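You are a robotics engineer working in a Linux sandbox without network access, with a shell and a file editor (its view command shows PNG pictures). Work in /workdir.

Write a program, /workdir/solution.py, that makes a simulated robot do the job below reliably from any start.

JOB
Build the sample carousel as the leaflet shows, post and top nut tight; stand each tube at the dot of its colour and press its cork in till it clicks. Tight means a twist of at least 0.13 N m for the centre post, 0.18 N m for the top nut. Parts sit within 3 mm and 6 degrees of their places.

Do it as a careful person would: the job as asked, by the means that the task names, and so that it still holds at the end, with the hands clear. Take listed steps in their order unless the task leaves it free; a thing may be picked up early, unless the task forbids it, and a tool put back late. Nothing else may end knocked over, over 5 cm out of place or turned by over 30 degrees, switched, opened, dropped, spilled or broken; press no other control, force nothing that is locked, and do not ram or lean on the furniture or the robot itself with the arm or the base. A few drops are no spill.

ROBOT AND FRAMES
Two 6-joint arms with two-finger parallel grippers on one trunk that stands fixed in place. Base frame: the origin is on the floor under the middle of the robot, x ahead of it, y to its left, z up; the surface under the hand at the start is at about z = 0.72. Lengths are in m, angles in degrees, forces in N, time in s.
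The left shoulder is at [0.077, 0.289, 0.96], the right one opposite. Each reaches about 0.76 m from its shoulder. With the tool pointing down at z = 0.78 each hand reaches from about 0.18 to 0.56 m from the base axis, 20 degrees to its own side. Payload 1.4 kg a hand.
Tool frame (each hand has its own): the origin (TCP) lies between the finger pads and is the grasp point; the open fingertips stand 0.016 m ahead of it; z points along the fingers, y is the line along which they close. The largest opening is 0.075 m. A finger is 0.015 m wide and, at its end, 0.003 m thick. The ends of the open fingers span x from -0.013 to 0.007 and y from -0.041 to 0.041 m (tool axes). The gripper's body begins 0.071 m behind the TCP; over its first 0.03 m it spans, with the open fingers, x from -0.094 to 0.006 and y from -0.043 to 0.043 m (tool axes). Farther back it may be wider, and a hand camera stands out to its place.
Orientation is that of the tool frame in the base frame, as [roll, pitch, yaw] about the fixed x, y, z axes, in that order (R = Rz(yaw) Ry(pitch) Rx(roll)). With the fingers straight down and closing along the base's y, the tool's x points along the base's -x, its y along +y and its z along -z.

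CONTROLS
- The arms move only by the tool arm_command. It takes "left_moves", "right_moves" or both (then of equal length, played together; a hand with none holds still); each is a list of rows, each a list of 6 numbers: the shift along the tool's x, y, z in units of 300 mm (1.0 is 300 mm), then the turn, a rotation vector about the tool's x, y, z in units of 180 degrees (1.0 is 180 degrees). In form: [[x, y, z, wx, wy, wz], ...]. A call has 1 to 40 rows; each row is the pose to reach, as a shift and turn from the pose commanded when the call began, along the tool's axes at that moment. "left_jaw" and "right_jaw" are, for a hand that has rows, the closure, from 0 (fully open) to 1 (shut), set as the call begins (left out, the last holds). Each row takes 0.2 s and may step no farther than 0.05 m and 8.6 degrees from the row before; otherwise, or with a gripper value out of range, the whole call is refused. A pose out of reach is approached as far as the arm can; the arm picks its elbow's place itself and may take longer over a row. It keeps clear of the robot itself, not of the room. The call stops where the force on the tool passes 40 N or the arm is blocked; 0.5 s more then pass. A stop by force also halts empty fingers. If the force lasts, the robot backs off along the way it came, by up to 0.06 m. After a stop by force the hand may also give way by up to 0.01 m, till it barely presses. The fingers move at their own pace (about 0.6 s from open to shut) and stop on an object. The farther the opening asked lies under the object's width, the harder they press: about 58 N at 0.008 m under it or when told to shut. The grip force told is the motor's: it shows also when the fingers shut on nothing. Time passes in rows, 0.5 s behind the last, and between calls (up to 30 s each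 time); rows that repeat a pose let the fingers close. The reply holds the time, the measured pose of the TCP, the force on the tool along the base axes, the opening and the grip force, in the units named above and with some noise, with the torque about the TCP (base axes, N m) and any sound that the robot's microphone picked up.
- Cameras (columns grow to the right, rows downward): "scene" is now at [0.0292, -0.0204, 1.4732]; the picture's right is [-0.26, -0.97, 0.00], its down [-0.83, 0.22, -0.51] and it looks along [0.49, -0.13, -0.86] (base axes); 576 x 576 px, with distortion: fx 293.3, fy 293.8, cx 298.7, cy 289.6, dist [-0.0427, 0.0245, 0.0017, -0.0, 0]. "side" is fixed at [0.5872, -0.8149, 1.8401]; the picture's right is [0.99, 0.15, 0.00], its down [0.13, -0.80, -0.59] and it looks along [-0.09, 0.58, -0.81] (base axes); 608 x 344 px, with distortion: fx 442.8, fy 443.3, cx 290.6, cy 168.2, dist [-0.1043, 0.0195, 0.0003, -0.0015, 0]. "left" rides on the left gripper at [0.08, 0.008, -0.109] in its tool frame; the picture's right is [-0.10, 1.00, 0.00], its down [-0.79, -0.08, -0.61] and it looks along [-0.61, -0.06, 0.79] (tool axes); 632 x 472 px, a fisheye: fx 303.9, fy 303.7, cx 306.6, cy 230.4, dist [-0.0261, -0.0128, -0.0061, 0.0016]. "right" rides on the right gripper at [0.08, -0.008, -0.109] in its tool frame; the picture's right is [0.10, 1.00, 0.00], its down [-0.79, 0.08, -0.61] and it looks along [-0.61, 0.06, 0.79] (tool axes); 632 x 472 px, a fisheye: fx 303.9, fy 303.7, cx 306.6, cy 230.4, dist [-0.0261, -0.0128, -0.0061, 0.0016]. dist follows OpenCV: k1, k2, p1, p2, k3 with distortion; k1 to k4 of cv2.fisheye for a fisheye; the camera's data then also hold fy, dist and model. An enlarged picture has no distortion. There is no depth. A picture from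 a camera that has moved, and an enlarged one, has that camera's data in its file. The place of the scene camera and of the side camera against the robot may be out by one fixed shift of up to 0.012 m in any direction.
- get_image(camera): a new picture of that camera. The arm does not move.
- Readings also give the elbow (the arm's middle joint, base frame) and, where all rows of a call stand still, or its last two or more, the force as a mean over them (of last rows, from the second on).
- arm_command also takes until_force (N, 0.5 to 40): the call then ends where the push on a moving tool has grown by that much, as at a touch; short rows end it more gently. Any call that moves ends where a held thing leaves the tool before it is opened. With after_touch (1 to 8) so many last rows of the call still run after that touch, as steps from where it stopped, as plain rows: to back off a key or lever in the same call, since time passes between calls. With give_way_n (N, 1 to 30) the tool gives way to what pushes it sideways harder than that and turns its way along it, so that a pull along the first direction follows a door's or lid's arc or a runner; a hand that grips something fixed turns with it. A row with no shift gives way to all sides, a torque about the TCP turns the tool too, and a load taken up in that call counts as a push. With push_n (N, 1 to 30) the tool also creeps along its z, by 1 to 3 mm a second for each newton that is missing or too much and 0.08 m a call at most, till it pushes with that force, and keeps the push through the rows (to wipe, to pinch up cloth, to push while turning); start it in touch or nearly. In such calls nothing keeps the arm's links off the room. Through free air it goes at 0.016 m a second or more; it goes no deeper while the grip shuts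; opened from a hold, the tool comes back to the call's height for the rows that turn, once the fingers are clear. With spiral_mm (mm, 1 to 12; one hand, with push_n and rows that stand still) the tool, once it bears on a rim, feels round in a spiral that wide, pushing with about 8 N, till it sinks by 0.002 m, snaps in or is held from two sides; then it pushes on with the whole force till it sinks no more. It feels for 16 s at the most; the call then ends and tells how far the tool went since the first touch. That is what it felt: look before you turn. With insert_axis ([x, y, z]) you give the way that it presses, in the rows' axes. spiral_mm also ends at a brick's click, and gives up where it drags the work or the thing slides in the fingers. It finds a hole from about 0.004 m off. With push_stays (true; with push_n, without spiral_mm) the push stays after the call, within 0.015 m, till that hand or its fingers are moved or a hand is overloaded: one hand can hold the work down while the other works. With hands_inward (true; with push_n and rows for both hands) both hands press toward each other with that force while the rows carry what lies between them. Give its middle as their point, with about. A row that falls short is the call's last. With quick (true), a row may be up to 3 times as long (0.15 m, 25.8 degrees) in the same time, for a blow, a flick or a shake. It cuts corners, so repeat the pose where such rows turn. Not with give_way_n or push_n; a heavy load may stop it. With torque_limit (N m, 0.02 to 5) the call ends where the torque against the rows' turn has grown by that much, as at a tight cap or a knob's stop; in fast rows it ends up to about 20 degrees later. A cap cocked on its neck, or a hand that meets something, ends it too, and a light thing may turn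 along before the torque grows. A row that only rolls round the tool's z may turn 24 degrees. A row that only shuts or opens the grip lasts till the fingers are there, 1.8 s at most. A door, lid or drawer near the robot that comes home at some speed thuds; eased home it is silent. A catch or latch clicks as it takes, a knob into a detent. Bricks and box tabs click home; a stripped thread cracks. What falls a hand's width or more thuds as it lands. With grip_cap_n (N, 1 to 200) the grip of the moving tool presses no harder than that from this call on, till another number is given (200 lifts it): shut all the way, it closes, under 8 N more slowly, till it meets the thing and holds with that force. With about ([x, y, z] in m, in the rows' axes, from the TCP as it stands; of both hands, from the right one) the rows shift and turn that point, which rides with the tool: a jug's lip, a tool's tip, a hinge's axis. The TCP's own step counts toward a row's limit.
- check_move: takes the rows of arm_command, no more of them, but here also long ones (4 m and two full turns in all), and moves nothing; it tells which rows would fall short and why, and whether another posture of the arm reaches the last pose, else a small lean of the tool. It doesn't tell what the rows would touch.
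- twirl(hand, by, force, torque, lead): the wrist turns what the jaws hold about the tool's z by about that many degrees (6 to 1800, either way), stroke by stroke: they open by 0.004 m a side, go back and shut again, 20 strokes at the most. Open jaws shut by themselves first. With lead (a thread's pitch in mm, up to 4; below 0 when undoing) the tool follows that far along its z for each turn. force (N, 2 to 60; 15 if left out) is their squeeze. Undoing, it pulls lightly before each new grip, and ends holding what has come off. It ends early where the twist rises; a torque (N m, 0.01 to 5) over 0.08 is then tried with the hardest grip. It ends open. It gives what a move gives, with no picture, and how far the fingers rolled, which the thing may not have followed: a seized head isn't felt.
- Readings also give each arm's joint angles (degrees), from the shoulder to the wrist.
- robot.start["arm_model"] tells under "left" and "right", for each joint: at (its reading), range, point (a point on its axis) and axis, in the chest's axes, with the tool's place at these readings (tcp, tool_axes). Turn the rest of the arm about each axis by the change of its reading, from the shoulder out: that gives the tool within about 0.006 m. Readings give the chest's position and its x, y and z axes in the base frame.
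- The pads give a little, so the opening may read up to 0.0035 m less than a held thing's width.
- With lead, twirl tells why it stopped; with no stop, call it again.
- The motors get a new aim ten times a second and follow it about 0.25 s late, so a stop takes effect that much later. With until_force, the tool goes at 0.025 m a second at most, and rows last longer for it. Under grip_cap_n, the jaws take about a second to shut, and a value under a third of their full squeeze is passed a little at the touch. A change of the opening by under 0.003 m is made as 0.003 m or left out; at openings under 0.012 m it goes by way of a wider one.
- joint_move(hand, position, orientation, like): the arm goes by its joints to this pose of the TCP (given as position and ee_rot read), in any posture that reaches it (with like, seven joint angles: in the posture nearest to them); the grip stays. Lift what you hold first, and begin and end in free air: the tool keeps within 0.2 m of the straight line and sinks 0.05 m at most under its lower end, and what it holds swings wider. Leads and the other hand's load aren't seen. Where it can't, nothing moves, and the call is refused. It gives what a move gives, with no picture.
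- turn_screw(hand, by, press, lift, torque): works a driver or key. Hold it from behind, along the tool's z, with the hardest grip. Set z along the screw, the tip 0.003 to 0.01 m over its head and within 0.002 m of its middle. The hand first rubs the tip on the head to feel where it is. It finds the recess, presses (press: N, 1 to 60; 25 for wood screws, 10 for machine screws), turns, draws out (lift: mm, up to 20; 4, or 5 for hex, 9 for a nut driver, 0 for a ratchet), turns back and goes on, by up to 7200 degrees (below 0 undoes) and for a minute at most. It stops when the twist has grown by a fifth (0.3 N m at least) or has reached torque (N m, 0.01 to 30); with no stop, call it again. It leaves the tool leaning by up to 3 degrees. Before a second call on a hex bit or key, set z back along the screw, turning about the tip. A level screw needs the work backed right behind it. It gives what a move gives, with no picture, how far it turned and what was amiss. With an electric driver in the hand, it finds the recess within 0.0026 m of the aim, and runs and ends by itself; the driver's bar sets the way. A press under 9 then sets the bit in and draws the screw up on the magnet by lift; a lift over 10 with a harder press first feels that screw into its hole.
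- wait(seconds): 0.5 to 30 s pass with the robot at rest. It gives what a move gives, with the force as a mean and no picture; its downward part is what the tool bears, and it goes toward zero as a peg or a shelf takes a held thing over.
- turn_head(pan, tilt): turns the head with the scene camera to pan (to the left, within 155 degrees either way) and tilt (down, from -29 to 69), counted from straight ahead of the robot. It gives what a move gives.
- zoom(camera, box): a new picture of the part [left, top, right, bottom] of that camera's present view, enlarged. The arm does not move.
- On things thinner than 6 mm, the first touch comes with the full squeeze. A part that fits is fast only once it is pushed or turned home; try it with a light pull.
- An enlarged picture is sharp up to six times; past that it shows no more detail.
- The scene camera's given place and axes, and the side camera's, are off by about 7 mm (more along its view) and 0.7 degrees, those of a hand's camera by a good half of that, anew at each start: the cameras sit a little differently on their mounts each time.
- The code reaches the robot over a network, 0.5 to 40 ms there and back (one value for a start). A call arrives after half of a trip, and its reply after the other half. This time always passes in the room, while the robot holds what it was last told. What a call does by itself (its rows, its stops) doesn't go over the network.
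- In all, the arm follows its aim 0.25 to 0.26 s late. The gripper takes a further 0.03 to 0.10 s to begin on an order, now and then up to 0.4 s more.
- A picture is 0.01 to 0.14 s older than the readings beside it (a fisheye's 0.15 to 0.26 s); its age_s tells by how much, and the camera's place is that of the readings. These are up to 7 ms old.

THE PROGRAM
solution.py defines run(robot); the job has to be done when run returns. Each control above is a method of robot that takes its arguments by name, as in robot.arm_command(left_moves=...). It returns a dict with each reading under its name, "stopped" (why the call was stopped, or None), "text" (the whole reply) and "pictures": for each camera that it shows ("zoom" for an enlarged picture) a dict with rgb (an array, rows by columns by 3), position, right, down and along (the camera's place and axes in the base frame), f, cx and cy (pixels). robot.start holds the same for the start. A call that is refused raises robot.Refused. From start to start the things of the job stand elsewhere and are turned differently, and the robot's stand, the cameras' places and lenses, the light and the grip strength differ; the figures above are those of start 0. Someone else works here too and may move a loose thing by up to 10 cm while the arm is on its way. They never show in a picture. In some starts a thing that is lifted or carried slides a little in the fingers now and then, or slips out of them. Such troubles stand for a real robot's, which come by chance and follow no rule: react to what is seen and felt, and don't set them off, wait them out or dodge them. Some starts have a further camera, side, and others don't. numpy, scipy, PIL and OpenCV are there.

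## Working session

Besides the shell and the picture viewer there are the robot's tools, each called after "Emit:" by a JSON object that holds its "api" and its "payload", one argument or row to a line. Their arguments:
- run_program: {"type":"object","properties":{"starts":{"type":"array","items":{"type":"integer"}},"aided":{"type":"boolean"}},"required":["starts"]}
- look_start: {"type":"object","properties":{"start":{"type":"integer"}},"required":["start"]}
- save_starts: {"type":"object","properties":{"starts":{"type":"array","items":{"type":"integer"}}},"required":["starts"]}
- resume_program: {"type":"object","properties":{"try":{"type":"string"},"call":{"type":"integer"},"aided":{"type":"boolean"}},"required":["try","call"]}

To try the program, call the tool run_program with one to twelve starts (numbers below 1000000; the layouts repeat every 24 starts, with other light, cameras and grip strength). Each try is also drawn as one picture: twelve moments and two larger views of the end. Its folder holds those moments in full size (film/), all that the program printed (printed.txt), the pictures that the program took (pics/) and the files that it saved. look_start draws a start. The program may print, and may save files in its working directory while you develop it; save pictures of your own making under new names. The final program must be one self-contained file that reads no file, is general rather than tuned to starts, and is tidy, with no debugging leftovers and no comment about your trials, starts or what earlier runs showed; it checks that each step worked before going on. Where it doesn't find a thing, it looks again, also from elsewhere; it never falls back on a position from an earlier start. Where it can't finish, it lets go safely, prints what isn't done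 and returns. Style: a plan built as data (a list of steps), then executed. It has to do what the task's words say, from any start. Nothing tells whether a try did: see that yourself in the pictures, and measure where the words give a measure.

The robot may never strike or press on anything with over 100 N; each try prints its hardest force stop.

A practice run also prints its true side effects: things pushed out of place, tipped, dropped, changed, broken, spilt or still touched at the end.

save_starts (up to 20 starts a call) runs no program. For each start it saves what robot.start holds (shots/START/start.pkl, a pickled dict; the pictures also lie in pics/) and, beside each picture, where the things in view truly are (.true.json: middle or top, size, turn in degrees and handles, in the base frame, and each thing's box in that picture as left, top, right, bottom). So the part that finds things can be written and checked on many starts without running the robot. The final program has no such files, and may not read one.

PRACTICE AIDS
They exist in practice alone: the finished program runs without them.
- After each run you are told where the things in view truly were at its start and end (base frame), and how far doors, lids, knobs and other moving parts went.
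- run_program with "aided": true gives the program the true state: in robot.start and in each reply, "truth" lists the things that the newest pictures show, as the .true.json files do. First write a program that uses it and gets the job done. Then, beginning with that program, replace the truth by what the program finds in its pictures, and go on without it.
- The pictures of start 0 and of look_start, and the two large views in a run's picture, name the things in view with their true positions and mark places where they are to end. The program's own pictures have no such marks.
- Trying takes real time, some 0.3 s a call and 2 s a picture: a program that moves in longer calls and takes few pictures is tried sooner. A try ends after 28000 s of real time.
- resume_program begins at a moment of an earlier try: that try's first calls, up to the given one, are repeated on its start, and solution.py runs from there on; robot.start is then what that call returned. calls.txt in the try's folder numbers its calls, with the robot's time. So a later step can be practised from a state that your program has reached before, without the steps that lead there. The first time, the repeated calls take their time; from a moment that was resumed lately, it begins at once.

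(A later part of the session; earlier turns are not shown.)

Emit:
{"api": "run_program", "payload": {
  "starts": [96,97,98,99,100,101,102,103,104,105,106,107]
}}

```text
start 96: the program ran to its end; ended at 1588 s after 1023 calls; force stops 0; side effects: none; picture: runs/030_start96/film.png
truly, at the start (base frame, m): carousel base middle [0.472, -0.131, 0.736], turned -135.0 degrees; tube disc middle [0.252, -0.338, 0.729], turned -111.0 degrees; mint tube middle [0.681, 0.015, 0.771], turned -135.0 degrees; chamomile tube middle [0.66, 0.073, 0.771], turned -135.0 degrees; hibiscus tube middle [0.717, 0.05, 0.771], turned -135.0 degrees; lavender tube middle [0.555, 0.161, 0.767], turned 76.0 degrees; marigold tube middle [0.762, 0.201, 0.767], turned -159.0 degrees; cornflower tube middle [0.646, -0.02, 0.771], turned -135.0 degrees; rose tube middle [0.598, 0.063, 0.768], turned 114.0 degrees; centre post middle [0.429, -0.287, 0.731], turned -93.0 degrees; top nut middle [0.368, -0.043, 0.737], turned 107.0 degrees; cork middle [0.584, 0.118, 0.733], turned -125.0 degrees; cork middle [0.514, 0.097, 0.733], turned 130.0 degrees; cork middle [0.515, 0.01, 0.733], turned -151.0 degrees; cork middle [0.402, 0.054, 0.733], turned -63.0 degrees; cork middle [0.36, -0.232, 0.733], turned -50.0 degrees
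truly, at the end (base frame, m): carousel base middle [0.467, -0.133, 0.736], turned -169.0 degrees; tube disc middle [0.466, -0.133, 0.799], turned 140.0 degrees; mint tube middle [0.456, -0.082, 0.777], turned 159.0 degrees; chamomile tube middle [0.42, -0.109, 0.777], turned 164.0 degrees; hibiscus tube middle [0.419, -0.154, 0.777], turned 119.0 degrees; lavender tube middle [0.454, -0.183, 0.777], turned -5.0 degrees; marigold tube middle [0.497, -0.174, 0.777], turned 74.0 degrees; cornflower tube middle [0.519, -0.134, 0.777], turned -143.0 degrees; rose tube middle [0.5, -0.093, 0.777], turned 96.0 degrees; centre post middle [0.467, -0.133, 0.779], turned 170.0 degrees; top nut middle [0.467, -0.133, 0.825], turned 19.0 degrees; cork middle [0.519, -0.134, 0.826], turned -133.0 degrees; cork middle [0.5, -0.093, 0.826], turned 107.0 degrees; cork middle [0.42, -0.109, 0.826], turned -152.0 degrees; cork middle [0.456, -0.082, 0.826], turned -94.0 degrees; cork middle [0.419, -0.154, 0.826], turned 3.0 degrees
left: 0

start 97: the program ran to its end; ended at 1596 s after 1085 calls; force stops 0; side effects: none; picture: runs/030_start97/film.png
truly, at the start (base frame, m): carousel base middle [0.494, 0.028, 0.736], turned -46.0 degrees; tube disc middle [0.28, -0.166, 0.729], turned -117.0 degrees; mint tube middle [0.653, 0.139, 0.771], turned -135.0 degrees; chamomile tube middle [0.585, 0.276, 0.767], turned -91.0 degrees; hibiscus tube middle [0.735, 0.159, 0.767], turned -42.0 degrees; lavender tube middle [0.645, 0.263, 0.767], turned -138.0 degrees; marigold tube middle [0.796, 0.283, 0.767], turned 121.0 degrees; cornflower tube middle [0.617, 0.104, 0.771], turned -135.0 degrees; rose tube middle [0.533, 0.22, 0.767], turned -14.0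 degrees; centre post middle [0.385, 0.111, 0.731], turned -112.0 degrees; top nut middle [0.393, -0.077, 0.737], turned 129.0 degrees; cork middle [0.529, 0.315, 0.733], turned -37.0 degrees; cork middle [0.459, 0.233, 0.733], turned -97.0 degrees; cork middle [0.423, 0.185, 0.733], turned -139.0 degrees; cork middle [0.344, 0.164, 0.733], turned -101.0 degrees; cork middle [0.311, 0.061, 0.733], turned -125.0 degrees
truly, at the end (base frame, m): carousel base middle [0.489, 0.032, 0.736], turned -48.0 degrees; tube disc middle [0.489, 0.032, 0.799], turned -151.0 degrees; mint tube middle [0.45, -0.002, 0.777], turned -168.0 degrees; chamomile tube middle [0.492, -0.019, 0.777], turned -159.0 degrees; hibiscus tube middle [0.532, 0.002, 0.777], turned 10.0 degrees; lavender tube middle [0.54, 0.048, 0.777], turned -149.0 degrees; marigold tube middle [0.509, 0.08, 0.777], turned -31.0 degrees; cornflower tube middle [0.465, 0.078, 0.777], turned -124.0 degrees; rose tube middle [0.438, 0.042, 0.777], turned -37.0 degrees; centre post middle [0.489, 0.032, 0.779], turned 16.0 degrees; top nut middle [0.489, 0.032, 0.825], turned 114.0 degrees; cork middle [0.529, 0.315, 0.733], turned -37.0 degrees; cork middle [0.459, 0.233, 0.733], turned -97.0 degrees; cork middle [0.423, 0.185, 0.733], turned -139.0 degrees; cork middle [0.344, 0.164, 0.733], turned -101.0 degrees; cork middle [0.311, 0.061, 0.733], turned -125.0 degrees
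t hand: stopped in row 4 (left hand): the held thing left the tool; the commanded pose is now the measured one
trouble with 'stand the blue tube at its dot': no grip takes the blue tube toward its place
trouble with 'stand the blue tube at its dot': the blue tube is not to be seen
trouble with 'stand the blue tube at its dot': the blue tube is not to be seen
trouble with 'stand the blue tube at its dot': no grip takes the blue tube toward its place
left: 8

start 98: the program ran to its end; ended at 1381 s after 907 calls; force stops 0; side effects: none; picture: runs/030_start98/film.png
truly, at the start (base frame, m): carousel base middle [0.525, -0.05, 0.736], turned -90.0 degrees; tube disc middle [0.513, -0.352, 0.729], turned -100.0 degrees; mint tube middle [0.578, 0.139, 0.771], turned -88.0 degrees; chamomile tube middle [0.452, 0.197, 0.767], turned -138.0 degrees; hibiscus tube middle [0.576, 0.189, 0.771], turned -88.0 degrees; lavender tube middle [0.442, 0.308, 0.767], turned -22.0 degrees; marigold tube middle [0.538, 0.355, 0.767], turned -162.0 degrees; cornflower tube middle [0.579, 0.089, 0.771], turned -88.0 degrees; rose tube middle [0.431, 0.108, 0.767], turned 122.0 degrees; centre post middle [0.455, -0.204, 0.731], turned 148.0 degrees; top nut middle [0.546, -0.211, 0.737], turned 136.0 degrees; cork middle [0.399, 0.237, 0.733], turned 71.0 degrees; cork middle [0.379, 0.117, 0.733], turned 90.0 degrees; cork middle [0.357, 0.034, 0.733], turned -22.0 degrees; cork middle [0.398, -0.035, 0.733], turned -74.0 degrees; cork middle [0.38, -0.093, 0.733], turned 92.0 degrees
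truly, at the end (base frame, m): carousel base middle [0.523, -0.05, 0.736], turned -92.0 degrees; tube disc middle [0.523, -0.05, 0.799], turned -92.0 degrees; mint tube middle [0.471, -0.049, 0.777], turned -97.0 degrees; chamomile tube middle [0.488, -0.089, 0.777], turned -170.0 degrees; hibiscus tube middle [0.533, -0.101, 0.777], turned -128.0 degrees; lavender tube middle [0.569, -0.073, 0.778], turned -8.0 degrees; marigold tube middle [0.57, -0.029, 0.777], turned 77.0 degrees; cornflower tube middle [0.535, 0.001, 0.778], turned -92.0 degrees; rose tube middle [0.491, -0.008, 0.777], turned 108.0 degrees; centre post middle [0.523, -0.05, 0.779], turned -66.0 degrees; top nut middle [0.523, -0.05, 0.825], turned 124.0 degrees; cork middle [0.57, -0.029, 0.826], turned 42.0 degrees; cork middle [0.569, -0.073, 0.826], turned 76.0 degrees; cork middle [0.533, -0.101, 0.826], turned -46.0 degrees; cork middle [0.488, -0.089, 0.826], turned -71.0 degrees; cork middle [0.471, -0.049, 0.826], turned 95.0 degrees
left: 0

start 99: the program ran to its end; ended at 1443 s after 951 calls; force stops 0; side effects: none; picture: runs/030_start99/film.png
truly, at the start (base frame, m): carousel base middle [0.475, 0.0, 0.736], turned -90.0 degrees; tube disc middle [0.445, -0.307, 0.729], turned -85.0 degrees; mint tube middle [0.555, 0.181, 0.767], turned -81.0 degrees; chamomile tube middle [0.405, 0.213, 0.767], turned 2.0 degrees; hibiscus tube middle [0.554, 0.249, 0.767], turned -69.0 degrees; lavender tube middle [0.457, 0.285, 0.771], turned -90.0 degrees; marigold tube middle [0.522, 0.384, 0.767], turned 128.0 degrees; cornflower tube middle [0.525, 0.125, 0.767], turned 72.0 degrees; rose tube middle [0.457, 0.185, 0.771], turned -90.0 degrees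; centre post middle [0.5, -0.156, 0.731], turned -128.0 degrees; top nut middle [0.429, -0.168, 0.737], turned 13.0 degrees; cork middle [0.353, 0.269, 0.733], turned -139.0 degrees; cork middle [0.345, 0.181, 0.733], turned -176.0 degrees; cork middle [0.335, 0.124, 0.733], turned -167.0 degrees; cork middle [0.325, 0.053, 0.733], turned 13.0 degrees; cork middle [0.341, -0.047, 0.733], turned 174.0 degrees
truly, at the end (base frame, m): carousel base middle [0.492, 0.002, 0.736], turned -91.0 degrees; tube disc middle [0.492, 0.002, 0.799], turned -40.0 degrees; mint tube middle [0.44, 0.004, 0.777], turned -107.0 degrees; chamomile tube middle [0.459, -0.038, 0.777], turned -18.0 degrees; hibiscus tube middle [0.502, -0.049, 0.777], turned -111.0 degrees; lavender tube middle [0.538, -0.021, 0.777], turned -120.0 degrees; marigold tube middle [0.539, 0.023, 0.777], turned 57.0 degrees; cornflower tube middle [0.505, 0.052, 0.777], turned 60.0 degrees; rose tube middle [0.461, 0.043, 0.777], turned -102.0 degrees; centre post middle [0.492, 0.002, 0.779], turned -73.0 degrees; top nut middle [0.492, 0.002, 0.825], turned -2.0 degrees; cork middle [0.539, 0.023, 0.826], turned -113.0 degrees; cork middle [0.502, -0.049, 0.826], turned 131.0 degrees; cork middle [0.461, 0.043, 0.826], turned -163.0 degrees; cork middle [0.44, 0.004, 0.826], turned 7.0 degrees; cork middle [0.459, -0.038, 0.826], turned 153.0 degrees
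trouble with 'slide the disc onto the post': the disc is not seen where it should be
left: 0

start 100: the program ran to its end; ended at 675 s after 391 calls; force stops 0; side effects: none; picture: runs/030_start100/film.png
truly, at the start (base frame, m): carousel base middle [0.45, -0.01, 0.736], turned -135.0 degrees; tube disc middle [0.234, -0.207, 0.729], turned -141.0 degrees; mint tube middle [0.617, 0.104, 0.771], turned -135.0 degrees; chamomile tube middle [0.595, 0.161, 0.771], turned -135.0 degrees; hibiscus tube middle [0.653, 0.139, 0.771], turned -135.0 degrees; lavender tube middle [0.527, 0.215, 0.767], turned 174.0 degrees; marigold tube middle [0.738, 0.217, 0.767], turned -74.0 degrees; cornflower tube middle [0.582, 0.069, 0.771], turned -135.0 degrees; rose tube middle [0.462, 0.149, 0.767], turned 42.0 degrees; centre post middle [0.371, -0.174, 0.731], turned -86.0 degrees; top nut middle [0.299, -0.076, 0.737], turned -161.0 degrees; cork middle [0.462, 0.246, 0.733], turned 79.0 degrees; cork middle [0.424, 0.197, 0.733], turned 61.0 degrees; cork middle [0.348, 0.081, 0.733], turned -93.0 degrees; cork middle [0.29, 0.106, 0.733], turned 165.0 degrees; cork middle [0.293, 0.015, 0.733], turned 113.0 degrees
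truly, at the end (base frame, m): carousel base middle [0.45, -0.01, 0.736], turned -135.0 degrees; tube disc middle [0.234, -0.207, 0.729], turned -141.0 degrees; mint tube middle [0.617, 0.104, 0.771], turned -135.0 degrees; chamomile tube middle [0.595, 0.161, 0.771], turned -135.0 degrees; hibiscus tube middle [0.653, 0.139, 0.771], turned -135.0 degrees; lavender tube middle [0.527, 0.215, 0.767], turned 174.0 degrees; marigold tube middle [0.738, 0.217, 0.767], turned -74.0 degrees; cornflower tube middle [0.582, 0.069, 0.771], turned -135.0 degrees; rose tube middle [0.462, 0.149, 0.767], turned 42.0 degrees; centre post middle [0.323, -0.066, 0.731], turned -164.0 degrees; top nut middle [0.291, -0.078, 0.737], turned -160.0 degrees; cork middle [0.462, 0.246, 0.733], turned 79.0 degrees; cork middle [0.424, 0.197, 0.733], turned 61.0 degrees; cork middle [0.348, 0.081, 0.733], turned -93.0 degrees; cork middle [0.29, 0.106, 0.733], turned 165.0 degrees; cork middle [0.293, 0.015, 0.733], turned 113.0 degrees
hand: stopped in row 33 (right hand): the held thing left the tool; the commanded pose is now the measured one
trouble with 'stand the post on the base's stud': the post has slipped out of the fingers
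t hand: stopped in row 4 (left hand): the held thing left the tool; the commanded pose is now the measured one
trouble with 'stand the post on the base's stud': no grip takes the post toward its place
trouble with 'stand the post on the base's stud': no grip takes the post toward its place
left: 19

start 101: the program ran to its end; ended at 1512 s after 1017 calls; force stops 0; side effects: none; picture: runs/030_start101/film.png
truly, at the start (base frame, m): carousel base middle [0.442, -0.159, 0.736], turned -135.0 degrees; tube disc middle [0.232, -0.363, 0.729], turned -140.0 degrees; mint tube middle [0.608, -0.014, 0.771], turned -143.0 degrees; chamomile tube middle [0.508, 0.063, 0.767], turned -178.0 degrees; hibiscus tube middle [0.648, 0.017, 0.771], turned -143.0 degrees; lavender tube middle [0.533, 0.142, 0.767], turned 51.0 degrees; marigold tube middle [0.688, 0.047, 0.771], turned -143.0 degrees; cornflower tube middle [0.62, -0.091, 0.767], turned -133.0 degrees; rose tube middle [0.554, 0.016, 0.771], turned -143.0 degrees; centre post middle [0.359, -0.292, 0.731], turned -130.0 degrees; top nut middle [0.32, -0.253, 0.737], turned -69.0 degrees; cork middle [0.412, 0.076, 0.733], turned -51.0 degrees; cork middle [0.395, -0.014, 0.733], turned -74.0 degrees; cork middle [0.334, 0.003, 0.733], turned -37.0 degrees; cork middle [0.354, -0.049, 0.733], turned -125.0 degrees; cork middle [0.299, -0.077, 0.733], turned -162.0 degrees
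truly, at the end (base frame, m): carousel base middle [0.431, -0.16, 0.736], turned -146.0 degrees; tube disc middle [0.431, -0.159, 0.799], turned -95.0 degrees; mint tube middle [0.403, -0.116, 0.777], turned -147.0 degrees; chamomile tube middle [0.379, -0.156, 0.778], turned 166.0 degrees; hibiscus tube middle [0.396, -0.197, 0.777], turned -94.0 degrees; lavender tube middle [0.439, -0.211, 0.777], turned 58.0 degrees; marigold tube middle [0.476, -0.186, 0.777], turned 33.0 degrees; cornflower tube middle [0.48, -0.141, 0.777], turned -52.0 degrees; rose tube middle [0.447, -0.111, 0.777], turned -131.0 degrees; centre post middle [0.431, -0.16, 0.779], turned 104.0 degrees; top nut middle [0.431, -0.16, 0.825], turned -69.0 degrees; cork middle [0.476, -0.186, 0.826], turned -144.0 degrees; cork middle [0.396, -0.197, 0.826], turned -106.0 degrees; cork middle [0.447, -0.111, 0.826], turned -95.0 degrees; cork middle [0.379, -0.156, 0.826], turned -142.0 degrees; cork middle [0.403, -0.116, 0.826], turned 138.0 degrees
trouble with 'slide the disc onto the post': no grip takes the disc toward its place
left: 0

start 102: the program ran to its end; ended at 1359 s after 887 calls; force stops 0; side effects: none; picture: runs/030_start102/film.png
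truly, at the start (base frame, m): carousel base middle [0.425, -0.05, 0.736], turned -90.0 degrees; tube disc middle [0.425, -0.336, 0.729], turned -101.0 degrees; mint tube middle [0.488, 0.175, 0.771], turned -87.0 degrees; chamomile tube middle [0.36, 0.124, 0.767], turned -65.0 degrees; hibiscus tube middle [0.485, 0.225, 0.771], turned -87.0 degrees; lavender tube middle [0.367, 0.311, 0.767], turned -89.0 degrees; marigold tube middle [0.298, 0.297, 0.767], turned -116.0 degrees; cornflower tube middle [0.49, 0.125, 0.771], turned -87.0 degrees; rose tube middle [0.433, 0.147, 0.771], turned -87.0 degrees; centre post middle [0.475, -0.195, 0.731], turned -22.0 degrees; top nut middle [0.289, -0.119, 0.737], turned -80.0 degrees; cork middle [0.264, 0.238, 0.733], turned 136.0 degrees; cork middle [0.296, 0.09, 0.733], turned 124.0 degrees; cork middle [0.35, 0.076, 0.733], turned -180.0 degrees; cork middle [0.282, 0.002, 0.733], turned -87.0 degrees; cork middle [0.272, -0.066, 0.733], turned -121.0 degrees
truly, at the end (base frame, m): carousel base middle [0.43, -0.049, 0.736], turned -95.0 degrees; tube disc middle [0.43, -0.05, 0.799], turned -43.0 degrees; mint tube middle [0.379, -0.044, 0.777], turned -108.0 degrees; chamomile tube middle [0.395, -0.087, 0.777], turned -77.0 degrees; hibiscus tube middle [0.438, -0.101, 0.777], turned -126.0 degrees; lavender tube middle [0.474, -0.075, 0.777], turned -167.0 degrees; marigold tube middle [0.479, -0.031, 0.777], turned 166.0 degrees; cornflower tube middle [0.446, 0.0, 0.777], turned -102.0 degrees; rose tube middle [0.401, -0.006, 0.777], turned -111.0 degrees; centre post middle [0.43, -0.049, 0.779], turned -154.0 degrees; top nut middle [0.43, -0.049, 0.825], turned -127.0 degrees; cork middle [0.479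, -0.031, 0.826], turned -170.0 degrees; cork middle [0.474, -0.075, 0.826], turned 158.0 degrees; cork middle [0.395, -0.087, 0.826], turned 168.0 degrees; cork middle [0.379, -0.044, 0.826], turned -139.0 degrees; cork middle [0.438, -0.101, 0.826], turned -137.0 degrees
left: 0

start 103: the program ran to its end; ended at 1443 s after 946 calls; force stops 0; side effects: none; picture: runs/030_start103/film.png
truly, at the start (base frame, m): carousel base middle [0.425, -0.05, 0.736], turned -90.0 degrees; tube disc middle [0.403, -0.34, 0.729], turned -76.0 degrees; mint tube middle [0.463, 0.16, 0.771], turned -90.0 degrees; chamomile tube middle [0.323, 0.224, 0.767], turned 13.0 degrees; hibiscus tube middle [0.501, 0.203, 0.767], turned 157.0 degrees; lavender tube middle [0.381, 0.345, 0.767], turned 8.0 degrees; marigold tube middle [0.439, 0.363, 0.767], turned 145.0 degrees; cornflower tube middle [0.463, 0.11, 0.771], turned -90.0 degrees; rose tube middle [0.301, 0.058, 0.767], turned 109.0 degrees; centre post middle [0.425, -0.2, 0.731], turned -62.0 degrees; top nut middle [0.365, -0.211, 0.737], turned -73.0 degrees; cork middle [0.265, 0.128, 0.733], turned 24.0 degrees; cork middle [0.349, 0.075, 0.733], turned -1.0 degrees; cork middle [0.262, 0.003, 0.733], turned 111.0 degrees; cork middle [0.299, -0.05, 0.733], turned -84.0 degrees; cork middle [0.251, -0.138, 0.733], turned 15.0 degrees
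truly, at the end (base frame, m): carousel base middle [0.41, -0.057, 0.736], turned -103.0 degrees; tube disc middle [0.41, -0.056, 0.799], turned -51.0 degrees; mint tube middle [0.359, -0.044, 0.777], turned -113.0 degrees; chamomile tube middle [0.368, -0.089, 0.777], turned 4.0 degrees; hibiscus tube middle [0.41, -0.109, 0.777], turned 94.0 degrees; lavender tube middle [0.45, -0.089, 0.777], turned -93.0 degrees; marigold tube middle [0.46, -0.045, 0.777], turned 61.0 degrees; cornflower tube middle [0.433, -0.01, 0.777], turned -108.0 degrees; rose tube middle [0.387, -0.009, 0.777], turned 110.0 degrees; centre post middle [0.41, -0.057, 0.779], turned -92.0 degrees; top nut middle [0.41, -0.057, 0.825], turned -61.0 degrees; cork middle [0.433, -0.01, 0.826], turned 40.0 degrees; cork middle [0.359, -0.044, 0.826], turned -17.0 degrees; cork middle [0.41, -0.109, 0.826], turned 85.0 degrees; cork middle [0.368, -0.089, 0.826], turned 83.0 degrees; cork middle [0.387, -0.009, 0.826], turned 73.0 degrees
left: 0

start 104: the program ran to its end; ended at 1659 s after 1070 calls; force stops 0; side effects: none; picture: runs/030_start104/film.png
truly, at the start (base frame, m): carousel base middle [0.477, -0.053, 0.736], turned -135.0 degrees; tube disc middle [0.238, -0.262, 0.729], turned -143.0 degrees; mint tube middle [0.672, 0.036, 0.767], turned -145.0 degrees; chamomile tube middle [0.595, 0.191, 0.767], turned -125.0 degrees; hibiscus tube middle [0.708, 0.074, 0.767], turned -102.0 degrees; lavender tube middle [0.566, 0.236, 0.767], turned 122.0 degrees; marigold tube middle [0.738, 0.224, 0.767], turned 89.0 degrees; cornflower tube middle [0.617, 0.033, 0.771], turned -135.0 degrees; rose tube middle [0.595, 0.091, 0.771], turned -135.0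 degrees; centre post middle [0.407, -0.17, 0.731], turned 98.0 degrees; top nut middle [0.314, -0.114, 0.737], turned 140.0 degrees; cork middle [0.449, 0.175, 0.733], turned 151.0 degrees; cork middle [0.509, 0.157, 0.733], turned -95.0 degrees; cork middle [0.419, 0.099, 0.733], turned -179.0 degrees; cork middle [0.355, 0.081, 0.733], turned 99.0 degrees; cork middle [0.301, 0.013, 0.733], turned 31.0 degrees
truly, at the end (base frame, m): carousel base middle [0.48, -0.059, 0.736], turned -138.0 degrees; tube disc middle [0.479, -0.06, 0.799], turned 119.0 degrees; mint tube middle [0.445, -0.021, 0.777], turned 128.0 degrees; chamomile tube middle [0.428, -0.062, 0.777], turned -163.0 degrees; hibiscus tube middle [0.449, -0.102, 0.777], turned 176.0 degrees; lavender tube middle [0.495, -0.109, 0.777], turned 63.0 degrees; marigold tube middle [0.527, -0.079, 0.777], turned -117.0 degrees; cornflower tube middle [0.524, -0.034, 0.777], turned -162.0 degrees; rose tube middle [0.487, -0.008, 0.777], turned -151.0 degrees; centre post middle [0.48, -0.059, 0.779], turned 56.0 degrees; top nut middle [0.48, -0.059, 0.825], turned 94.0 degrees; cork middle [0.524, -0.034, 0.826], turned 128.0 degrees; cork middle [0.527, -0.079, 0.826], turned -144.0 degrees; cork middle [0.449, -0.102, 0.826], turned 123.0 degrees; cork middle [0.428, -0.062, 0.826], turned 82.0 degrees; cork middle [0.495, -0.109, 0.826], turned -31.0 degrees
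trouble with 'press a cork into the orange tube': the base is not seen where it should be
left: 0

start 105: the program ran to its end; ended at 1456 s after 958 calls; force stops 0; side effects: none; picture: runs/030_start105/film.png
truly, at the start (base frame, m): carousel base middle [0.375, 0.15, 0.736], turned -90.0 degrees; tube disc middle [0.372, -0.122, 0.729], turned -94.0 degrees; mint tube middle [0.413, 0.36, 0.771], turned -90.0 degrees; chamomile tube middle [0.357, 0.385, 0.771], turned -90.0 degrees; hibiscus tube middle [0.413, 0.41, 0.771], turned -90.0 degrees; lavender tube middle [0.347, 0.513, 0.767], turned -82.0 degrees; marigold tube middle [0.288, 0.583, 0.767], turned -95.0 degrees; cornflower tube middle [0.413, 0.31, 0.771], turned -90.0 degrees; rose tube middle [0.357, 0.335, 0.771], turned -90.0 degrees; centre post middle [0.436, 0.011, 0.731], turned -139.0 degrees; top nut middle [0.336, 0.023, 0.737], turned -91.0 degrees; cork middle [0.286, 0.323, 0.733], turned 76.0 degrees; cork middle [0.297, 0.27, 0.733], turned 8.0 degrees; cork middle [0.209, 0.289, 0.733], turned -24.0 degrees; cork middle [0.241, 0.228, 0.733], turned -94.0 degrees; cork middle [0.248, 0.137, 0.733], turned -113.0 degrees
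truly, at the end (base frame, m): carousel base middle [0.368, 0.153, 0.736], turned -93.0 degrees; tube disc middle [0.368, 0.153, 0.799], turned -93.0 degrees; mint tube middle [0.315, 0.156, 0.777], turned -132.0 degrees; chamomile tube middle [0.333, 0.115, 0.777], turned -146.0 degrees; hibiscus tube middle [0.376, 0.102, 0.777], turned -166.0 degrees; lavender tube middle [0.414, 0.128, 0.777], turned -137.0 degrees; marigold tube middle [0.415, 0.173, 0.777], turned 166.0 degrees; cornflower tube middle [0.383, 0.203, 0.777], turned -114.0 degrees; rose tube middle [0.338, 0.195, 0.777], turned -135.0 degrees; centre post middle [0.368, 0.153, 0.779], turned -45.0 degrees; top nut middle [0.368, 0.153, 0.825], turned -123.0 degrees; cork middle [0.383, 0.203, 0.826], turned -1.0 degrees; cork middle [0.315, 0.156, 0.826], turned -127.0 degrees; cork middle [0.376, 0.102, 0.826], turned 16.0 degrees; cork middle [0.338, 0.195, 0.826], turned -14.0 degrees; cork middle [0.414, 0.128, 0.826], turned -48.0 degrees
left: 0

start 106: the program ran to its end; ended at 1496 s after 982 calls; force stops 0; side effects: none; picture: runs/030_start106/film.png
truly, at the start (base frame, m): carousel base middle [0.525, -0.05, 0.736], turned -90.0 degrees; tube disc middle [0.502, -0.351, 0.729], turned -89.0 degrees; mint tube middle [0.576, 0.162, 0.771], turned -97.0 degrees; chamomile tube middle [0.523, 0.193, 0.771], turned -97.0 degrees; hibiscus tube middle [0.581, 0.212, 0.771], turned -97.0 degrees; lavender tube middle [0.454, 0.221, 0.767], turned 130.0 degrees; marigold tube middle [0.587, 0.261, 0.771], turned -97.0 degrees; cornflower tube middle [0.593, 0.075, 0.767], turned 106.0 degrees; rose tube middle [0.517, 0.144, 0.771], turned -97.0 degrees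; centre post middle [0.599, -0.179, 0.758], turned -83.0 degrees; top nut middle [0.503, -0.212, 0.737], turned 140.0 degrees; cork middle [0.359, 0.152, 0.733], turned -140.0 degrees; cork middle [0.44, 0.116, 0.733], turned 6.0 degrees; cork middle [0.367, 0.063, 0.733], turned 85.0 degrees; cork middle [0.356, -0.034, 0.733], turned -78.0 degrees; cork middle [0.389, -0.136, 0.733], turned -179.0 degrees
truly, at the end (base frame, m): carousel base middle [0.536, -0.048, 0.736], turned -93.0 degrees; tube disc middle [0.536, -0.049, 0.799], turned -41.0 degrees; mint tube middle [0.485, -0.046, 0.777], turned -113.0 degrees; chamomile tube middle [0.503, -0.087, 0.777], turned -122.0 degrees; hibiscus tube middle [0.545, -0.1, 0.777], turned -147.0 degrees; lavender tube middle [0.582, -0.074, 0.777], turned 60.0 degrees; marigold tube middle [0.584, -0.028, 0.777], turned -151.0 degrees; cornflower tube middle [0.55, 0.002, 0.777], turned 122.0 degrees; rose tube middle [0.505, -0.006, 0.777], turned -112.0 degrees; centre post middle [0.536, -0.048, 0.779], turned -60.0 degrees; top nut middle [0.536, -0.048, 0.825], turned 120.0 degrees; cork middle [0.584, -0.028, 0.826], turned -172.0 degrees; cork middle [0.545, -0.1, 0.826], turned -12.0 degrees; cork middle [0.505, -0.006, 0.826], turned 84.0 degrees; cork middle [0.485, -0.046, 0.826], turned -92.0 degrees; cork middle [0.503, -0.087, 0.826], turned 141.0 degrees
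left: 0

start 107: the program ran to its end; ended at 1535 s after 977 calls; force stops 0; side effects: none; picture: runs/030_start107/film.png
truly, at the start (base frame, m): carousel base middle [0.467, -0.135, 0.736], turned -134.0 degrees; tube disc middle [0.273, -0.301, 0.729], turned -136.0 degrees; mint tube middle [0.653, -0.002, 0.771], turned -135.0 degrees; chamomile tube middle [0.631, 0.055, 0.771], turned -135.0 degrees; hibiscus tube middle [0.728, 0.023, 0.767], turned -110.0 degrees; lavender tube middle [0.544, 0.185, 0.767], turned -77.0 degrees; marigold tube middle [0.651, 0.171, 0.767], turned -22.0 degrees; cornflower tube middle [0.617, -0.037, 0.771], turned -135.0 degrees; rose tube middle [0.572, 0.052, 0.767], turned 15.0 degrees; centre post middle [0.364, -0.224, 0.731], turned -69.0 degrees; top nut middle [0.409, 0.014, 0.737], turned 30.0 degrees; cork middle [0.598, 0.147, 0.733], turned -138.0 degrees; cork middle [0.494, 0.055, 0.733], turned -156.0 degrees; cork middle [0.429, 0.089, 0.733], turned 31.0 degrees; cork middle [0.353, -0.017, 0.733], turned 110.0 degrees; cork middle [0.279, -0.075, 0.733], turned -128.0 degrees
truly, at the end (base frame, m): carousel base middle [0.464, -0.14, 0.736], turned -152.0 degrees; tube disc middle [0.464, -0.14, 0.799], turned -100.0 degrees; mint tube middle [0.44, -0.094, 0.777], turned -75.0 degrees; chamomile tube middle [0.413, -0.131, 0.777], turned 144.0 degrees; hibiscus tube middle [0.424, -0.174, 0.777], turned -126.0 degrees; lavender tube middle [0.466, -0.192, 0.777], turned 129.0 degrees; marigold tube middle [0.506, -0.171, 0.777], turned -130.0 degrees; cornflower tube middle [0.513, -0.126, 0.777], turned -106.0 degrees; rose tube middle [0.485, -0.093, 0.777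], turned -8.0 degrees; centre post middle [0.464, -0.14, 0.779], turned 153.0 degrees; top nut middle [0.464, -0.14, 0.825], turned -97.0 degrees; cork middle [0.513, -0.126, 0.826], turned -174.0 degrees; cork middle [0.44, -0.094, 0.826], turned -167.0 degrees; cork middle [0.485, -0.093, 0.826], turned -29.0 degrees; cork middle [0.424, -0.174, 0.826], turned 48.0 degrees; cork middle [0.466, -0.192, 0.826], turned -123.0 degrees
left: 0
```

```bash
cd /workdir; grep -n "trouble with\|!!" runs/030_start*/dev.log | grep -v "heard': 'snap" | cut -c1-230 | sed 's/runs\/030_//' | head -70; n=$(grep -n "left the tool" runs/030_start97/dev.log | head -1 | cut -d: -f1); sed -n "$((n-18)),$((n+32))p" runs/030_start97/dev.log | cut -c1-260
```

```text
start100/dev.log:70:  [100 arm_command] !! {'stopped': 'stopped in row 33 (right hand): the held thing left the tool; the commanded pose is now the measured one', 'heard': 'thud', 'stopped in row 33 (right hand)': 'the he
start100/dev.log:72:>> [100] trouble with 'stand the post on the base's stud': the right hand: stopped in row 33 (right hand): the held thing left the tool; the commanded pose is now the measured one
start100/dev.log:102:  [141 arm_command] !! {'stopped': 'stopped in row 1 (left hand): the held thing left the tool; the commanded pose is now the measured one', 'stopped in row 1 (left hand)': 'the held thing left the to
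start100/dev.log:104:>> [143] trouble with 'stand the post on the base's stud': the post has slipped out of the fingers
start100/dev.log:151:  [210 arm_command] !! {'stopped': 'stopped in row 4 (left hand): the held thing left the tool; the commanded pose is now the measured one', 'stopped in row 4 (left hand)': 'the held thing left the to
start100/dev.log:153:>> [210] trouble with 'stand the post on the base's stud': the left hand: stopped in row 4 (left hand): the held thing left the tool; the commanded pose is now the measured one
start100/dev.log:177:>> [247] trouble with 'stand the post on the base's stud': no grip takes the post toward its place
start100/dev.log:195:>> [275] trouble with 'stand the post on the base's stud': no grip takes the post toward its place
start100/dev.log:221:>> [318] trouble with 'stand the post on the base's stud': no grip takes the post toward its place
start100/dev.log:245:>> [355] trouble with 'stand the post on the base's stud': no grip takes the post toward its place
start100/dev.log:267:>> [386] trouble with 'stand the post on the base's stud': no grip takes the post toward its place
start101/dev.log:195:>> [220] trouble with 'slide the disc onto the post': no grip takes the disc toward its place
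start102/dev.log:734:  [749 arm_command] !! {'stopped': 'stopped in row 13 (left hand): the arm was blocked; the commanded pose is now the measured one', 'stopped in row 13 (left hand)': 'the arm was blocked; the commande
start102/dev.log:735:  [750 arm_command] !! {'stopped': 'stopped in row 20 (left hand): the arm was blocked; the commanded pose is now the measured one', 'stopped in row 20 (left hand)': 'the arm was blocked; the commande
start104/dev.log:728:  [759 arm_command] !! {'stopped': 'stopped in row 14 (left hand): the arm was blocked; the commanded pose is now the measured one', 'stopped in row 14 (left hand)': 'the arm was blocked; the commande
start104/dev.log:729:  [760 arm_command] !! {'stopped': 'stopped in row 21 (left hand): the arm was blocked; the commanded pose is now the measured one', 'stopped in row 21 (left hand)': 'the arm was blocked; the commande
start104/dev.log:793:>> [820] trouble with 'press a cork into the orange tube': the base is not seen where it should be
start104/dev.log:849:  [893 arm_command] !! {'stopped': 'stopped in row 4 (left hand): the arm was blocked; the commanded pose is now the measured one', 'stopped in row 4 (left hand)': 'the arm was blocked; the commanded 
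start105/dev.log:735:  [754 arm_command] !! {'stopped': 'stopped in row 15 (right hand): the arm was blocked; the commanded pose is now the measured one', 'stopped in row 15 (right hand)': 'the arm was blocked; the comman
start105/dev.log:736:  [755 arm_command] !! {'stopped': 'stopped in row 22 (right hand): the arm was blocked; the commanded pose is now the measured one', 'stopped in row 22 (right hand)': 'the arm was blocked; the comman
start106/dev.log:763:  [785 arm_command] !! {'stopped': 'stopped in row 14 (right hand): the arm was blocked; the commanded pose is now the measured one', 'stopped in row 14 (right hand)': 'the arm was blocked; the comman
start106/dev.log:764:  [786 arm_command] !! {'stopped': 'stopped in row 21 (right hand): the arm was blocked; the commanded pose is now the measured one', 'stopped in row 21 (right hand)': 'the arm was blocked; the comman
start106/dev.log:792:  [815 arm_command] !! {'stopped': 'stopped in row 13 (left hand): the arm was blocked; the commanded pose is now the measured one', 'stopped in row 13 (left hand)': 'the arm was blocked; the commande
start106/dev.log:793:  [816 arm_command] !! {'stopped': 'stopped in row 20 (left hand): the arm was blocked; the commanded pose is now the measured one', 'stopped in row 20 (left hand)': 'the arm was blocked; the commande
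start106/dev.log:820:  [843 arm_command] !! {'stopped': 'stopped in row 13 (right hand): the arm was blocked; the commanded pose is now the measured one', 'stopped in row 13 (right hand)': 'the arm was blocked; the comman
start106/dev.log:821:  [844 arm_command] !! {'stopped': 'stopped in row 20 (right hand): the arm was blocked; the commanded pose is now the measured one', 'stopped in row 20 (right hand)': 'the arm was blocked; the comman
start107/dev.log:742:  [765 arm_command] !! {'stopped': 'stopped in row 16 (left hand): the arm was blocked; the commanded pose is now the measured one', 'stopped in row 16 (left hand)': 'the arm was blocked; the commande
start107/dev.log:743:  [766 arm_command] !! {'stopped': 'stopped in row 24 (left hand): the arm was blocked; the commanded pose is now the measured one', 'stopped in row 24 (left hand)': 'the arm was blocked; the commande
start96/dev.log:835:  [869 arm_command] !! {'stopped': 'stopped in row 14 (left hand): the arm was blocked; the commanded pose is now the measured one', 'stopped in row 14 (left hand)': 'the arm was blocked; the commanded
start96/dev.log:836:  [870 arm_command] !! {'stopped': 'stopped in row 21 (left hand): the arm was blocked; the commanded pose is now the measured one', 'stopped in row 21 (left hand)': 'the arm was blocked; the commanded
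start97/dev.log:591:  [613 arm_command] !! {'stopped': 'stopped in row 4 (left hand): the held thing left the tool; the commanded pose is now the measured one', 'stopped in row 4 (left hand)': 'the held thing left the too
start97/dev.log:593:>> [613] trouble with 'stand the blue tube at its dot': the left hand: stopped in row 4 (left hand): the held thing left the tool; the commanded pose is now the measured one
start97/dev.log:768:>> [797] trouble with 'stand the blue tube at its dot': no grip takes the blue tube toward its place
start97/dev.log:791:>> [840] trouble with 'stand the blue tube at its dot': the blue tube is not to be seen
start97/dev.log:814:>> [882] trouble with 'stand the blue tube at its dot': the blue tube is not to be seen
start97/dev.log:836:>> [918] trouble with 'stand the blue tube at its dot': no grip takes the blue tube toward its place
start97/dev.log:859:>> [960] trouble with 'stand the blue tube at its dot': the blue tube is not to be seen
start97/dev.log:882:>> [1002] trouble with 'stand the blue tube at its dot': the blue tube is not to be seen
start97/dev.log:904:>> [1038] trouble with 'stand the blue tube at its dot': no grip takes the blue tube toward its place
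start97/dev.log:927:>> [1080] trouble with 'stand the blue tube at its dot': the blue tube is not to be seen
start98/dev.log:710:  [728 arm_command] !! {'stopped': 'stopped in row 13 (right hand): the arm was blocked; the commanded pose is now the measured one', 'stopped in row 13 (right hand)': 'the arm was blocked; the command
start98/dev.log:711:  [729 arm_command] !! {'stopped': 'stopped in row 20 (right hand): the arm was blocked; the commanded pose is now the measured one', 'stopped in row 20 (right hand)': 'the arm was blocked; the command
start98/dev.log:741:  [759 arm_command] !! {'stopped': 'stopped in row 4 (right hand): the arm was blocked; the commanded pose is now the measured one', 'stopped in row 4 (right hand)': 'the arm was blocked; the commanded
start98/dev.log:876:  [896 arm_command] !! {'stopped': 'stopped in row 13 (left hand): the arm was blocked; the commanded pose is now the measured one', 'stopped in row 13 (left hand)': 'the arm was blocked; the commanded
start98/dev.log:877:  [897 arm_command] !! {'stopped': 'stopped in row 20 (left hand): the arm was blocked; the commanded pose is now the measured one', 'stopped in row 20 (left hand)': 'the arm was blocked; the commanded
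start99/dev.log:202:>> [228] trouble with 'slide the disc onto the post': the disc is not seen where it should be
start99/dev.log:721:  [759 arm_command] !! {'stopped': 'stopped in row 14 (right hand): the arm was blocked; the commanded pose is now the measured one', 'stopped in row 14 (right hand)': 'the arm was blocked; the command
start99/dev.log:722:  [760 arm_command] !! {'stopped': 'stopped in row 21 (right hand): the arm was blocked; the commanded pose is now the measured one', 'stopped in row 21 (right hand)': 'the arm was blocked; the command
start99/dev.log:782:  [823 arm_command] !! {'stopped': 'stopped in row 4 (right hand): the arm was blocked; the commanded pose is now the measured one', 'stopped in row 4 (right hand)': 'the arm was blocked; the commanded
  [596] push 0 miss [-1.5 -0.1 -7. ] turn [ 0.2  0.8 -0.1] Fz -0.6 Tz 0.00 w 24.1
  [597] push 0 miss [-0.3 -1.2 -1.1] turn [-0.1  0.1 -0.1] Fz 0.2 Tz 0.06 w 24.1
  [598] push 2 miss [-0.2 -0.7 -4. ] turn [-0.1 -0.  -0.1] Fz 0.5 Tz 0.05 w 24.1
 [598] work_in catch 0.0100 az 464
  [599] push 0 miss [-0.6 -0.9  0.5] turn [-0.   0.3 -0.1] Fz 0.5 Tz 0.02 w 24.1
  [600] push 2 miss [ 0.2 -2.3  2.5] turn [-0.2 -0.1 -0.1] Fz 3.0 Tz -0.04 w 24.1
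  [601] push 3 miss [ 0.4 -1.4  5.2] turn [-0.3 -0.2  0.1] Fz 5.1 Tz -0.03 w 24.1
  [603] fit STACK_fits 0.73 at [488.   24.4 717.2] moved [ 0.9 -1.9 -1.8 -0.  -0.1  0.2]
  [603] fit TUBE_on_ca 0.48 at [465.4  69.5 734. ] moved [-2.2  0.6 -0.2  0.1  1.2  0. ]
  [604] push 0 miss [-1.8  0.8 -6.9] turn [0.2 0.9 0. ] Fz -1.3 Tz 0.00 w 24.1
  [607] moved left to [460  74 904] off 2.2 mm 0.3 deg F [ 1. -1. -1.] w 24.1 cpu 0.0
  [608] fit TUBE_load 0.66 at [464.7  71.2 819.3] moved [-1.2  0.   0.  -0.   0.8 -0. ]
  [609] fit STACK_fits 0.75 at [487.7  26.3 718.7] moved [-0.9 -1.6  1.5  0.2 -0.3  1.1]
  [610] push 0 miss [-0.6 -0.5  1.6] turn [ 0.2  0.  -0.3] Fz 0.1 Tz 0.00 w 24.1
 [610] work_in catch 0.0666 az 464
  [611] push 0 miss [ 1.1 -0.9  3.3] turn [-0.4 -0.5  0. ] Fz 1.7 Tz -0.02 w 24.1
  [612] push 2 miss [-1.1 -0.2 -2.1] turn [-0.2  0.2  0.2] Fz 0.0 Tz 0.02 w 24.1
 [612] work_in catch 0.0100 az 464
  [613 arm_command] !! {'stopped': 'stopped in row 4 (left hand): the held thing left the tool; the commanded pose is now the measured one', 'stopped in row 4 (left hand)': 'the held thing left the tool; the commanded pose is now the measured one'}
== trouble: call 613, t 995, real 1591, cpu 54
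>> [613] trouble with 'stand the blue tube at its dot': the left hand: stopped in row 4 (left hand): the held thing left the tool; the commanded pose is now the measured one
 [613] withdraw left 0.0088
  [616] push 0 miss [-0.9 -0.2 -3.3] turn [ 0.1  0.3 -0. ] Fz -0.8 Tz -0.02 w 36.0
  [618] moved left to [219 255 981] off 2.7 mm 0.4 deg F [ 1. -1.  0.] w 36.0 cpu 0.0
 [618] withdraw right 0.0339
 [618] look_again 
  [620] moved left to [ 270  310 1000] off 3.7 mm 0.2 deg F [-1. -1. -1.] w 74.9 cpu 0.0
  [623] moved left to [ 360  310 1040] off 2.7 mm 0.2 deg F [-1. -0. -1.] w 74.9 cpu 0.0
  [626] moved left to [ 420  260 1040] off 2.1 mm 0.5 deg F [-2.  0. -1.] w 74.9 cpu 0.0
  [629] moved left to [ 420  160 1050] off 1.8 mm 0.5 deg F [-0.  0.  0.] w 74.9 cpu 0.0
  [632] moved left to [ 310  130 1000] off 1.2 mm 0.6 deg F [ 1. -1.  0.] w 74.9 cpu 0.0
  [635] moved left to [219 255 981] off 1.3 mm 0.3 deg F [ 1. -1.  0.] w 74.9 cpu 0.0
  [637] moved right to [ 420 -160 1050] off 1.6 mm 0.5 deg F [-1. -1. -1.] w 74.9 cpu 0.0
  [640] moved right to [ 310 -130 1000] off 0.8 mm 0.8 deg F [2. 0. 0.] w 74.9 cpu 0.0
  [643] moved right to [ 214 -264  983] off 1.4 mm 0.4 deg F [1. 1. 0.] w 74.9 cpu 0.0
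  [646] moved left to [446  46 906] off 2.7 mm 0.3 deg F [ 1. -1.  0.] w 74.9 cpu 0.1
  [647] fit STACK_fits 0.73 at [486.8  26.5 720.5] moved [ 0.5 -0.8  1.8  0.1 -0.3  0.2]
  found cor 64 [422 178], cor 64 [458 226], cor 63 [307  58], cor 62 [342 158], cor 62 [529 308], cor 59 [295  -6], cor 58 [230   8], ora 36 [796 272], red 26 [733 149], gre 20 [651 130], blu 4 [ 882 -127]
== stande at its dot: call 647, t 1032, real 1648, cpu 66
 [647] pick green tube at [651 130 722] axis [0.01 0.   1.  ]: left lean 40 az 346 mark 13
  [649] moved left to [646 131 854] off 1.8 mm 0.3 deg F [-2.  0.  0.] w 36.0 cpu 0.0
  [650] fit TUBE_recog 0.32 at [650.5 132.7 720.8] moved [-0.1  2.7 -1.1  0.1 -0.1  0. ]
  [651] push 0 miss [ 1.1 -0.4  2.9] turn [-0.2 -0.4 -0.1] Fz -0.1 Tz 0.04 w 36.0
  [652] push 0 miss [-0.1 -0.4  0. ] turn [ 0.1 -0.1  0.1] Fz 1.0 Tz -0.01 w 36.0
  [653] closed w 24.1 g 27
  [654] push 0 miss [-2.3  0.8 -5.8] turn [0.3 0.9 0.1] Fz -1.8 Tz 0.03 w 24.1
  [656] fit TUBE_load 0.58 at [647.5 133.1 766.3] moved [ 0.4 -0.6  0.7 -0.2 -1.1  0. ]
  [658] moved left to [444  -5 905] off 4.6 mm 0.6 deg F [-0. -0.  0.] w 24.1 cpu 0.1
  [659] fit TUBE_load 0.68 at [449.2  -6.6 825.5] moved [-0.   0.1  0.   0.  -0.1  0. ]
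  [660] fit STACK_fits 0.71 at [487.4  26.5 719.5] moved [-0.5  0.4 -1.   0.3 -0.4 -0.1]
  [661] push 0 miss [ 0.7 -0.1 -1.8] turn [ 0.  -0.3  0.2] Fz 1.6 Tz -0.03 w 24.1
```

```bash
cd /workdir; sed -n '50,150p' runs/030_start100/dev.log | grep -v "moved left\|moved right" | cut -c1-240
```

```text
  found cor 69 [434 187], dis 69 [ 235 -212], cor 67 [474 235], cor 66 [297  99], cor 64 [356  74], cor 64 [299   8], cor 61 [225  -1], nut 60 [303 -82], cor 57 [206 -80], pos 38 [ 372 -147] lying, pin 36 [472 139], pur 31 [538 204], ora 31
>> [86] done: find the parts
== make und the base: call 86, t 99, real 312, cpu 28
>> [86] done: make room around the base
== stand base's stud: call 86, t 99, real 324, cpu 31
 [86] examine 
  [89] fit POST_recog 0.57 at [ 371.5 -142.9  731.4] moved [-0.4 -0.4 -3.9 -0.  -0.  -0. ]
  [89] fit POST_right 0.53 at [ 373.5 -193.   731.7] moved [-0.3  0.3  1.9  0.2 -0.  -0. ]
 [89] pick post at [ 371 -143  731] axis [ 0.05 -1.   -0.  ]: right lean -92 az 190 mark 9
  [92] fit POST_recog 0.63 at [ 369.8 -142.6  730.4] moved [ 0.5 -1.6 -0.4 -0.4 -0.   0. ]
  [92] fit POST_right 0.62 at [ 372.4 -192.6  730.6] moved [-0.2  0.   1.9  0.1 -0.   0. ]
  [93] push 0 miss [-0.1 -1.  -0.4] turn [-0.1 -0.1  0. ] Fz 1.1 Tz 0.00 w 33.5
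  [94] push 0 miss [-1.5 -1.5 -0.3] turn [-0.2  0.4  0. ] Fz 0.8 Tz 0.00 w 33.5
  [95] push 0 miss [ 0.3 -1.   0.2] turn [-0.  -0.2 -0.2] Fz -0.6 Tz -0.01 w 33.5
  [96] closed w 21.2 g 34
  [97] push 0 miss [-3.9 -2.5 -6.2] turn [-0.5  1.  -0.2] Fz -4.3 Tz -0.03 w 21.2
  [99] fit POST_load 0.70 at [ 367.5 -145.1  763. ] moved [ 0.7 -0.2 -0.8 -0.2 -0.4  0. ]
 [99] put_down at [ 370 -173  731] axis [-0.5   0.87  0.  ] az 180
  [100 arm_command] !! {'stopped': 'stopped in row 33 (right hand): the held thing left the tool; the commanded pose is now the measured one', 'heard': 'thud', 'stopped in row 33 (right hand)': 'the held thing left the tool; the commanded p
== trouble: call 100, t 160, real 397, cpu 45
>> [100] trouble with 'stand the post on the base's stud': the right hand: stopped in row 33 (right hand): the held thing left the tool; the commanded pose is now the measured one
 [100] withdraw left 0.0751
 [100] withdraw right 0.0000
  [103] push 0 miss [-0.1  0.2 -1.6] turn [-0.1  0.3 -0. ] Fz -0.9 Tz -0.01 w 36.0
 [105] look_again 
  [128] fit STACK_fits 0.91 at [455.8 -18.  719.8] moved [ 1.1 -0.4 -0.2 -0.1 -0.   0.1]
  found cor 65 [474 236], dis 65 [ 235 -212], cor 63 [434 188], cor 63 [299   9], cor 61 [298  99], cor 60 [356  74], cor 59 [225  -1], cor 58 [206 -80], nut 53 [303 -82], pos 38 [ 372 -173] lying, pin 35 [472 139], pur 31 [539 204], ora 30
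== stand base's stud: call 128, t 195, real 465, cpu 65
 [128] examine 
  [131] fit POST_recog 0.66 at [ 371.8 -172.7  731. ] moved [-0.   0.4  0.1  0.5  0.  -0. ]
  [131] fit POST_right 0.52 at [ 346.7 -129.5  731.1] moved [-0.2 -0.   2.   0.1  0.  -0. ]
 [131] pick post at [ 372 -173  731] axis [-0.5   0.86  0.01]: left lean -52 az 179 mark 10
  [136] fit POST_recog 0.62 at [ 370.8 -173.   731. ] moved [-0.   1.1  0.3  0.4  0.2 -0. ]
  [136] fit POST_right 0.54 at [ 346.1 -130.   730.7] moved [ 0.3  0.   2.5  0.  -0.1 -0. ]
  [137] push 0 miss [ 1.8 -2.4  1.4] turn [-0.2 -0.1  0.1] Fz -1.7 Tz 0.01 w 33.3
  [138] push 0 miss [-0.3 -0.4 -0.9] turn [-0.2 -0.2  0. ] Fz 0.7 Tz -0.02 w 33.3
  [139] closed w 21.1 g 37
  [140] push 0 miss [-4.3  5.3 -8.1] turn [1.  0.7 0.1] Fz -2.0 Tz 0.01 w 22.1
  [141 arm_command] !! {'stopped': 'stopped in row 1 (left hand): the held thing left the tool; the commanded pose is now the measured one', 'stopped in row 1 (left hand)': 'the held thing left the tool; the commanded pose is now the measur
== trouble: call 143, t 238, real 514, cpu 72
>> [143] trouble with 'stand the post on the base's stud': the post has slipped out of the fingers
 [143] withdraw left 0.0000
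  [146] push 0 miss [-0.1  1.7 -4.7] turn [0.3 0.3 0.1] Fz -1.0 Tz -0.02 w 36.0
 [148] withdraw right 0.0751
 [148] look_again 
  [183] fit STACK_fits 0.92 at [457.2 -19.9 719.8] moved [-2.3  0.3 -0.1 -0.1 -0.  -0.3]
  found dis 69 [ 235 -212], cor 65 [356  75], cor 65 [299   8], cor 64 [474 236], cor 64 [436 188], cor 60 [298  99], cor 60 [224  -1], nut 60 [302 -82], cor 58 [206 -80], pin 33 [474 138], pur 32 [540 204], ora 29 [754 201], blu 25 [592  5
== stand base's stud: call 183, t 286, real 596, cpu 91
 [183] examine 
  [186] fit POST_recog 0.49 at [ 401.5 -141.5  730.5] moved [  0.5   7.6  47.4 168.9   0.    0.1]
  [186] fit POST_right 0.51 at [378.5 -97.1 730.9] moved [-0.4  0.8  2.1  1.4  0.  -0. ]
 [186] pick post at [ 401 -141  731] axis [-0.48  0.88 -0.  ]: left lean -52 az 170 mark 6
  [192] fit POST_recog 0.51 at [ 401.5 -141.3  729.8] moved [ 1.2 -0.1  0.2  1.1 -0.  -0. ]
  [192] fit POST_right 0.53 at [378.2 -96.5 730.3] moved [-0.5 -0.2  1.6  1.2 -0.1 -0. ]
 [192] pick post at [378 -97 731] axis [ 0.44 -0.9   0.  ]: right lean 110 az 0 mark 8
  [197] fit POST_recog 0.56 at [377.  -96.2 729.9] moved [ 1.  -0.9 -0.9 -0.3 -0.   0. ]
  [197] fit POST_right 0.75 at [ 399.3 -141.   729.8] moved [ 0.1 -0.1  1.9 -0.1  0.1  0. ]
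 [197] pick post at [ 399 -141  731] axis [-0.45  0.9   0.  ]: left lean -52 az 170 mark 6
  [202] fit POST_recog 0.74 at [ 399.9 -141.9  730.5] moved [ 0.5 -0.1 -1.1  0.4  0.1  0. ]
  [202] fit POST_right 0.58 at [377.9 -96.8 730.4] moved [ 0.   0.1  1.9  0.1 -0.1  0. ]
  [203] push 0 miss [-0.4 -1.6 -0.5] turn [ 0.2  0.1 -0.1] Fz 1.4 Tz -0.01 w 34.0
  [204] push 0 miss [-0.3 -0.7  1.1] turn [-0.5 -0.1 -0.1] Fz 0.5 Tz 0.01 w 34.0
  [205] closed w 21.1 g 34
  [206] push 0 miss [ -5.    8.6 -15.7] turn [2.  1.6 0.1] Fz -2.9 Tz 0.02 w 21.1
  [207] push 0 miss [-0.5  1.8 -0.2] turn [0.2 0.3 0.1] Fz -4.3 Tz 0.04 w 21.1
  [209] fit POST_load 0.71 at [ 398.9 -139.4  768.9] moved [ 1.  -0.2  1.7  0.1  0.7 -0. ]
 [209] put_down at [348 130 720] axis [0. 0. 1.] az 80
```

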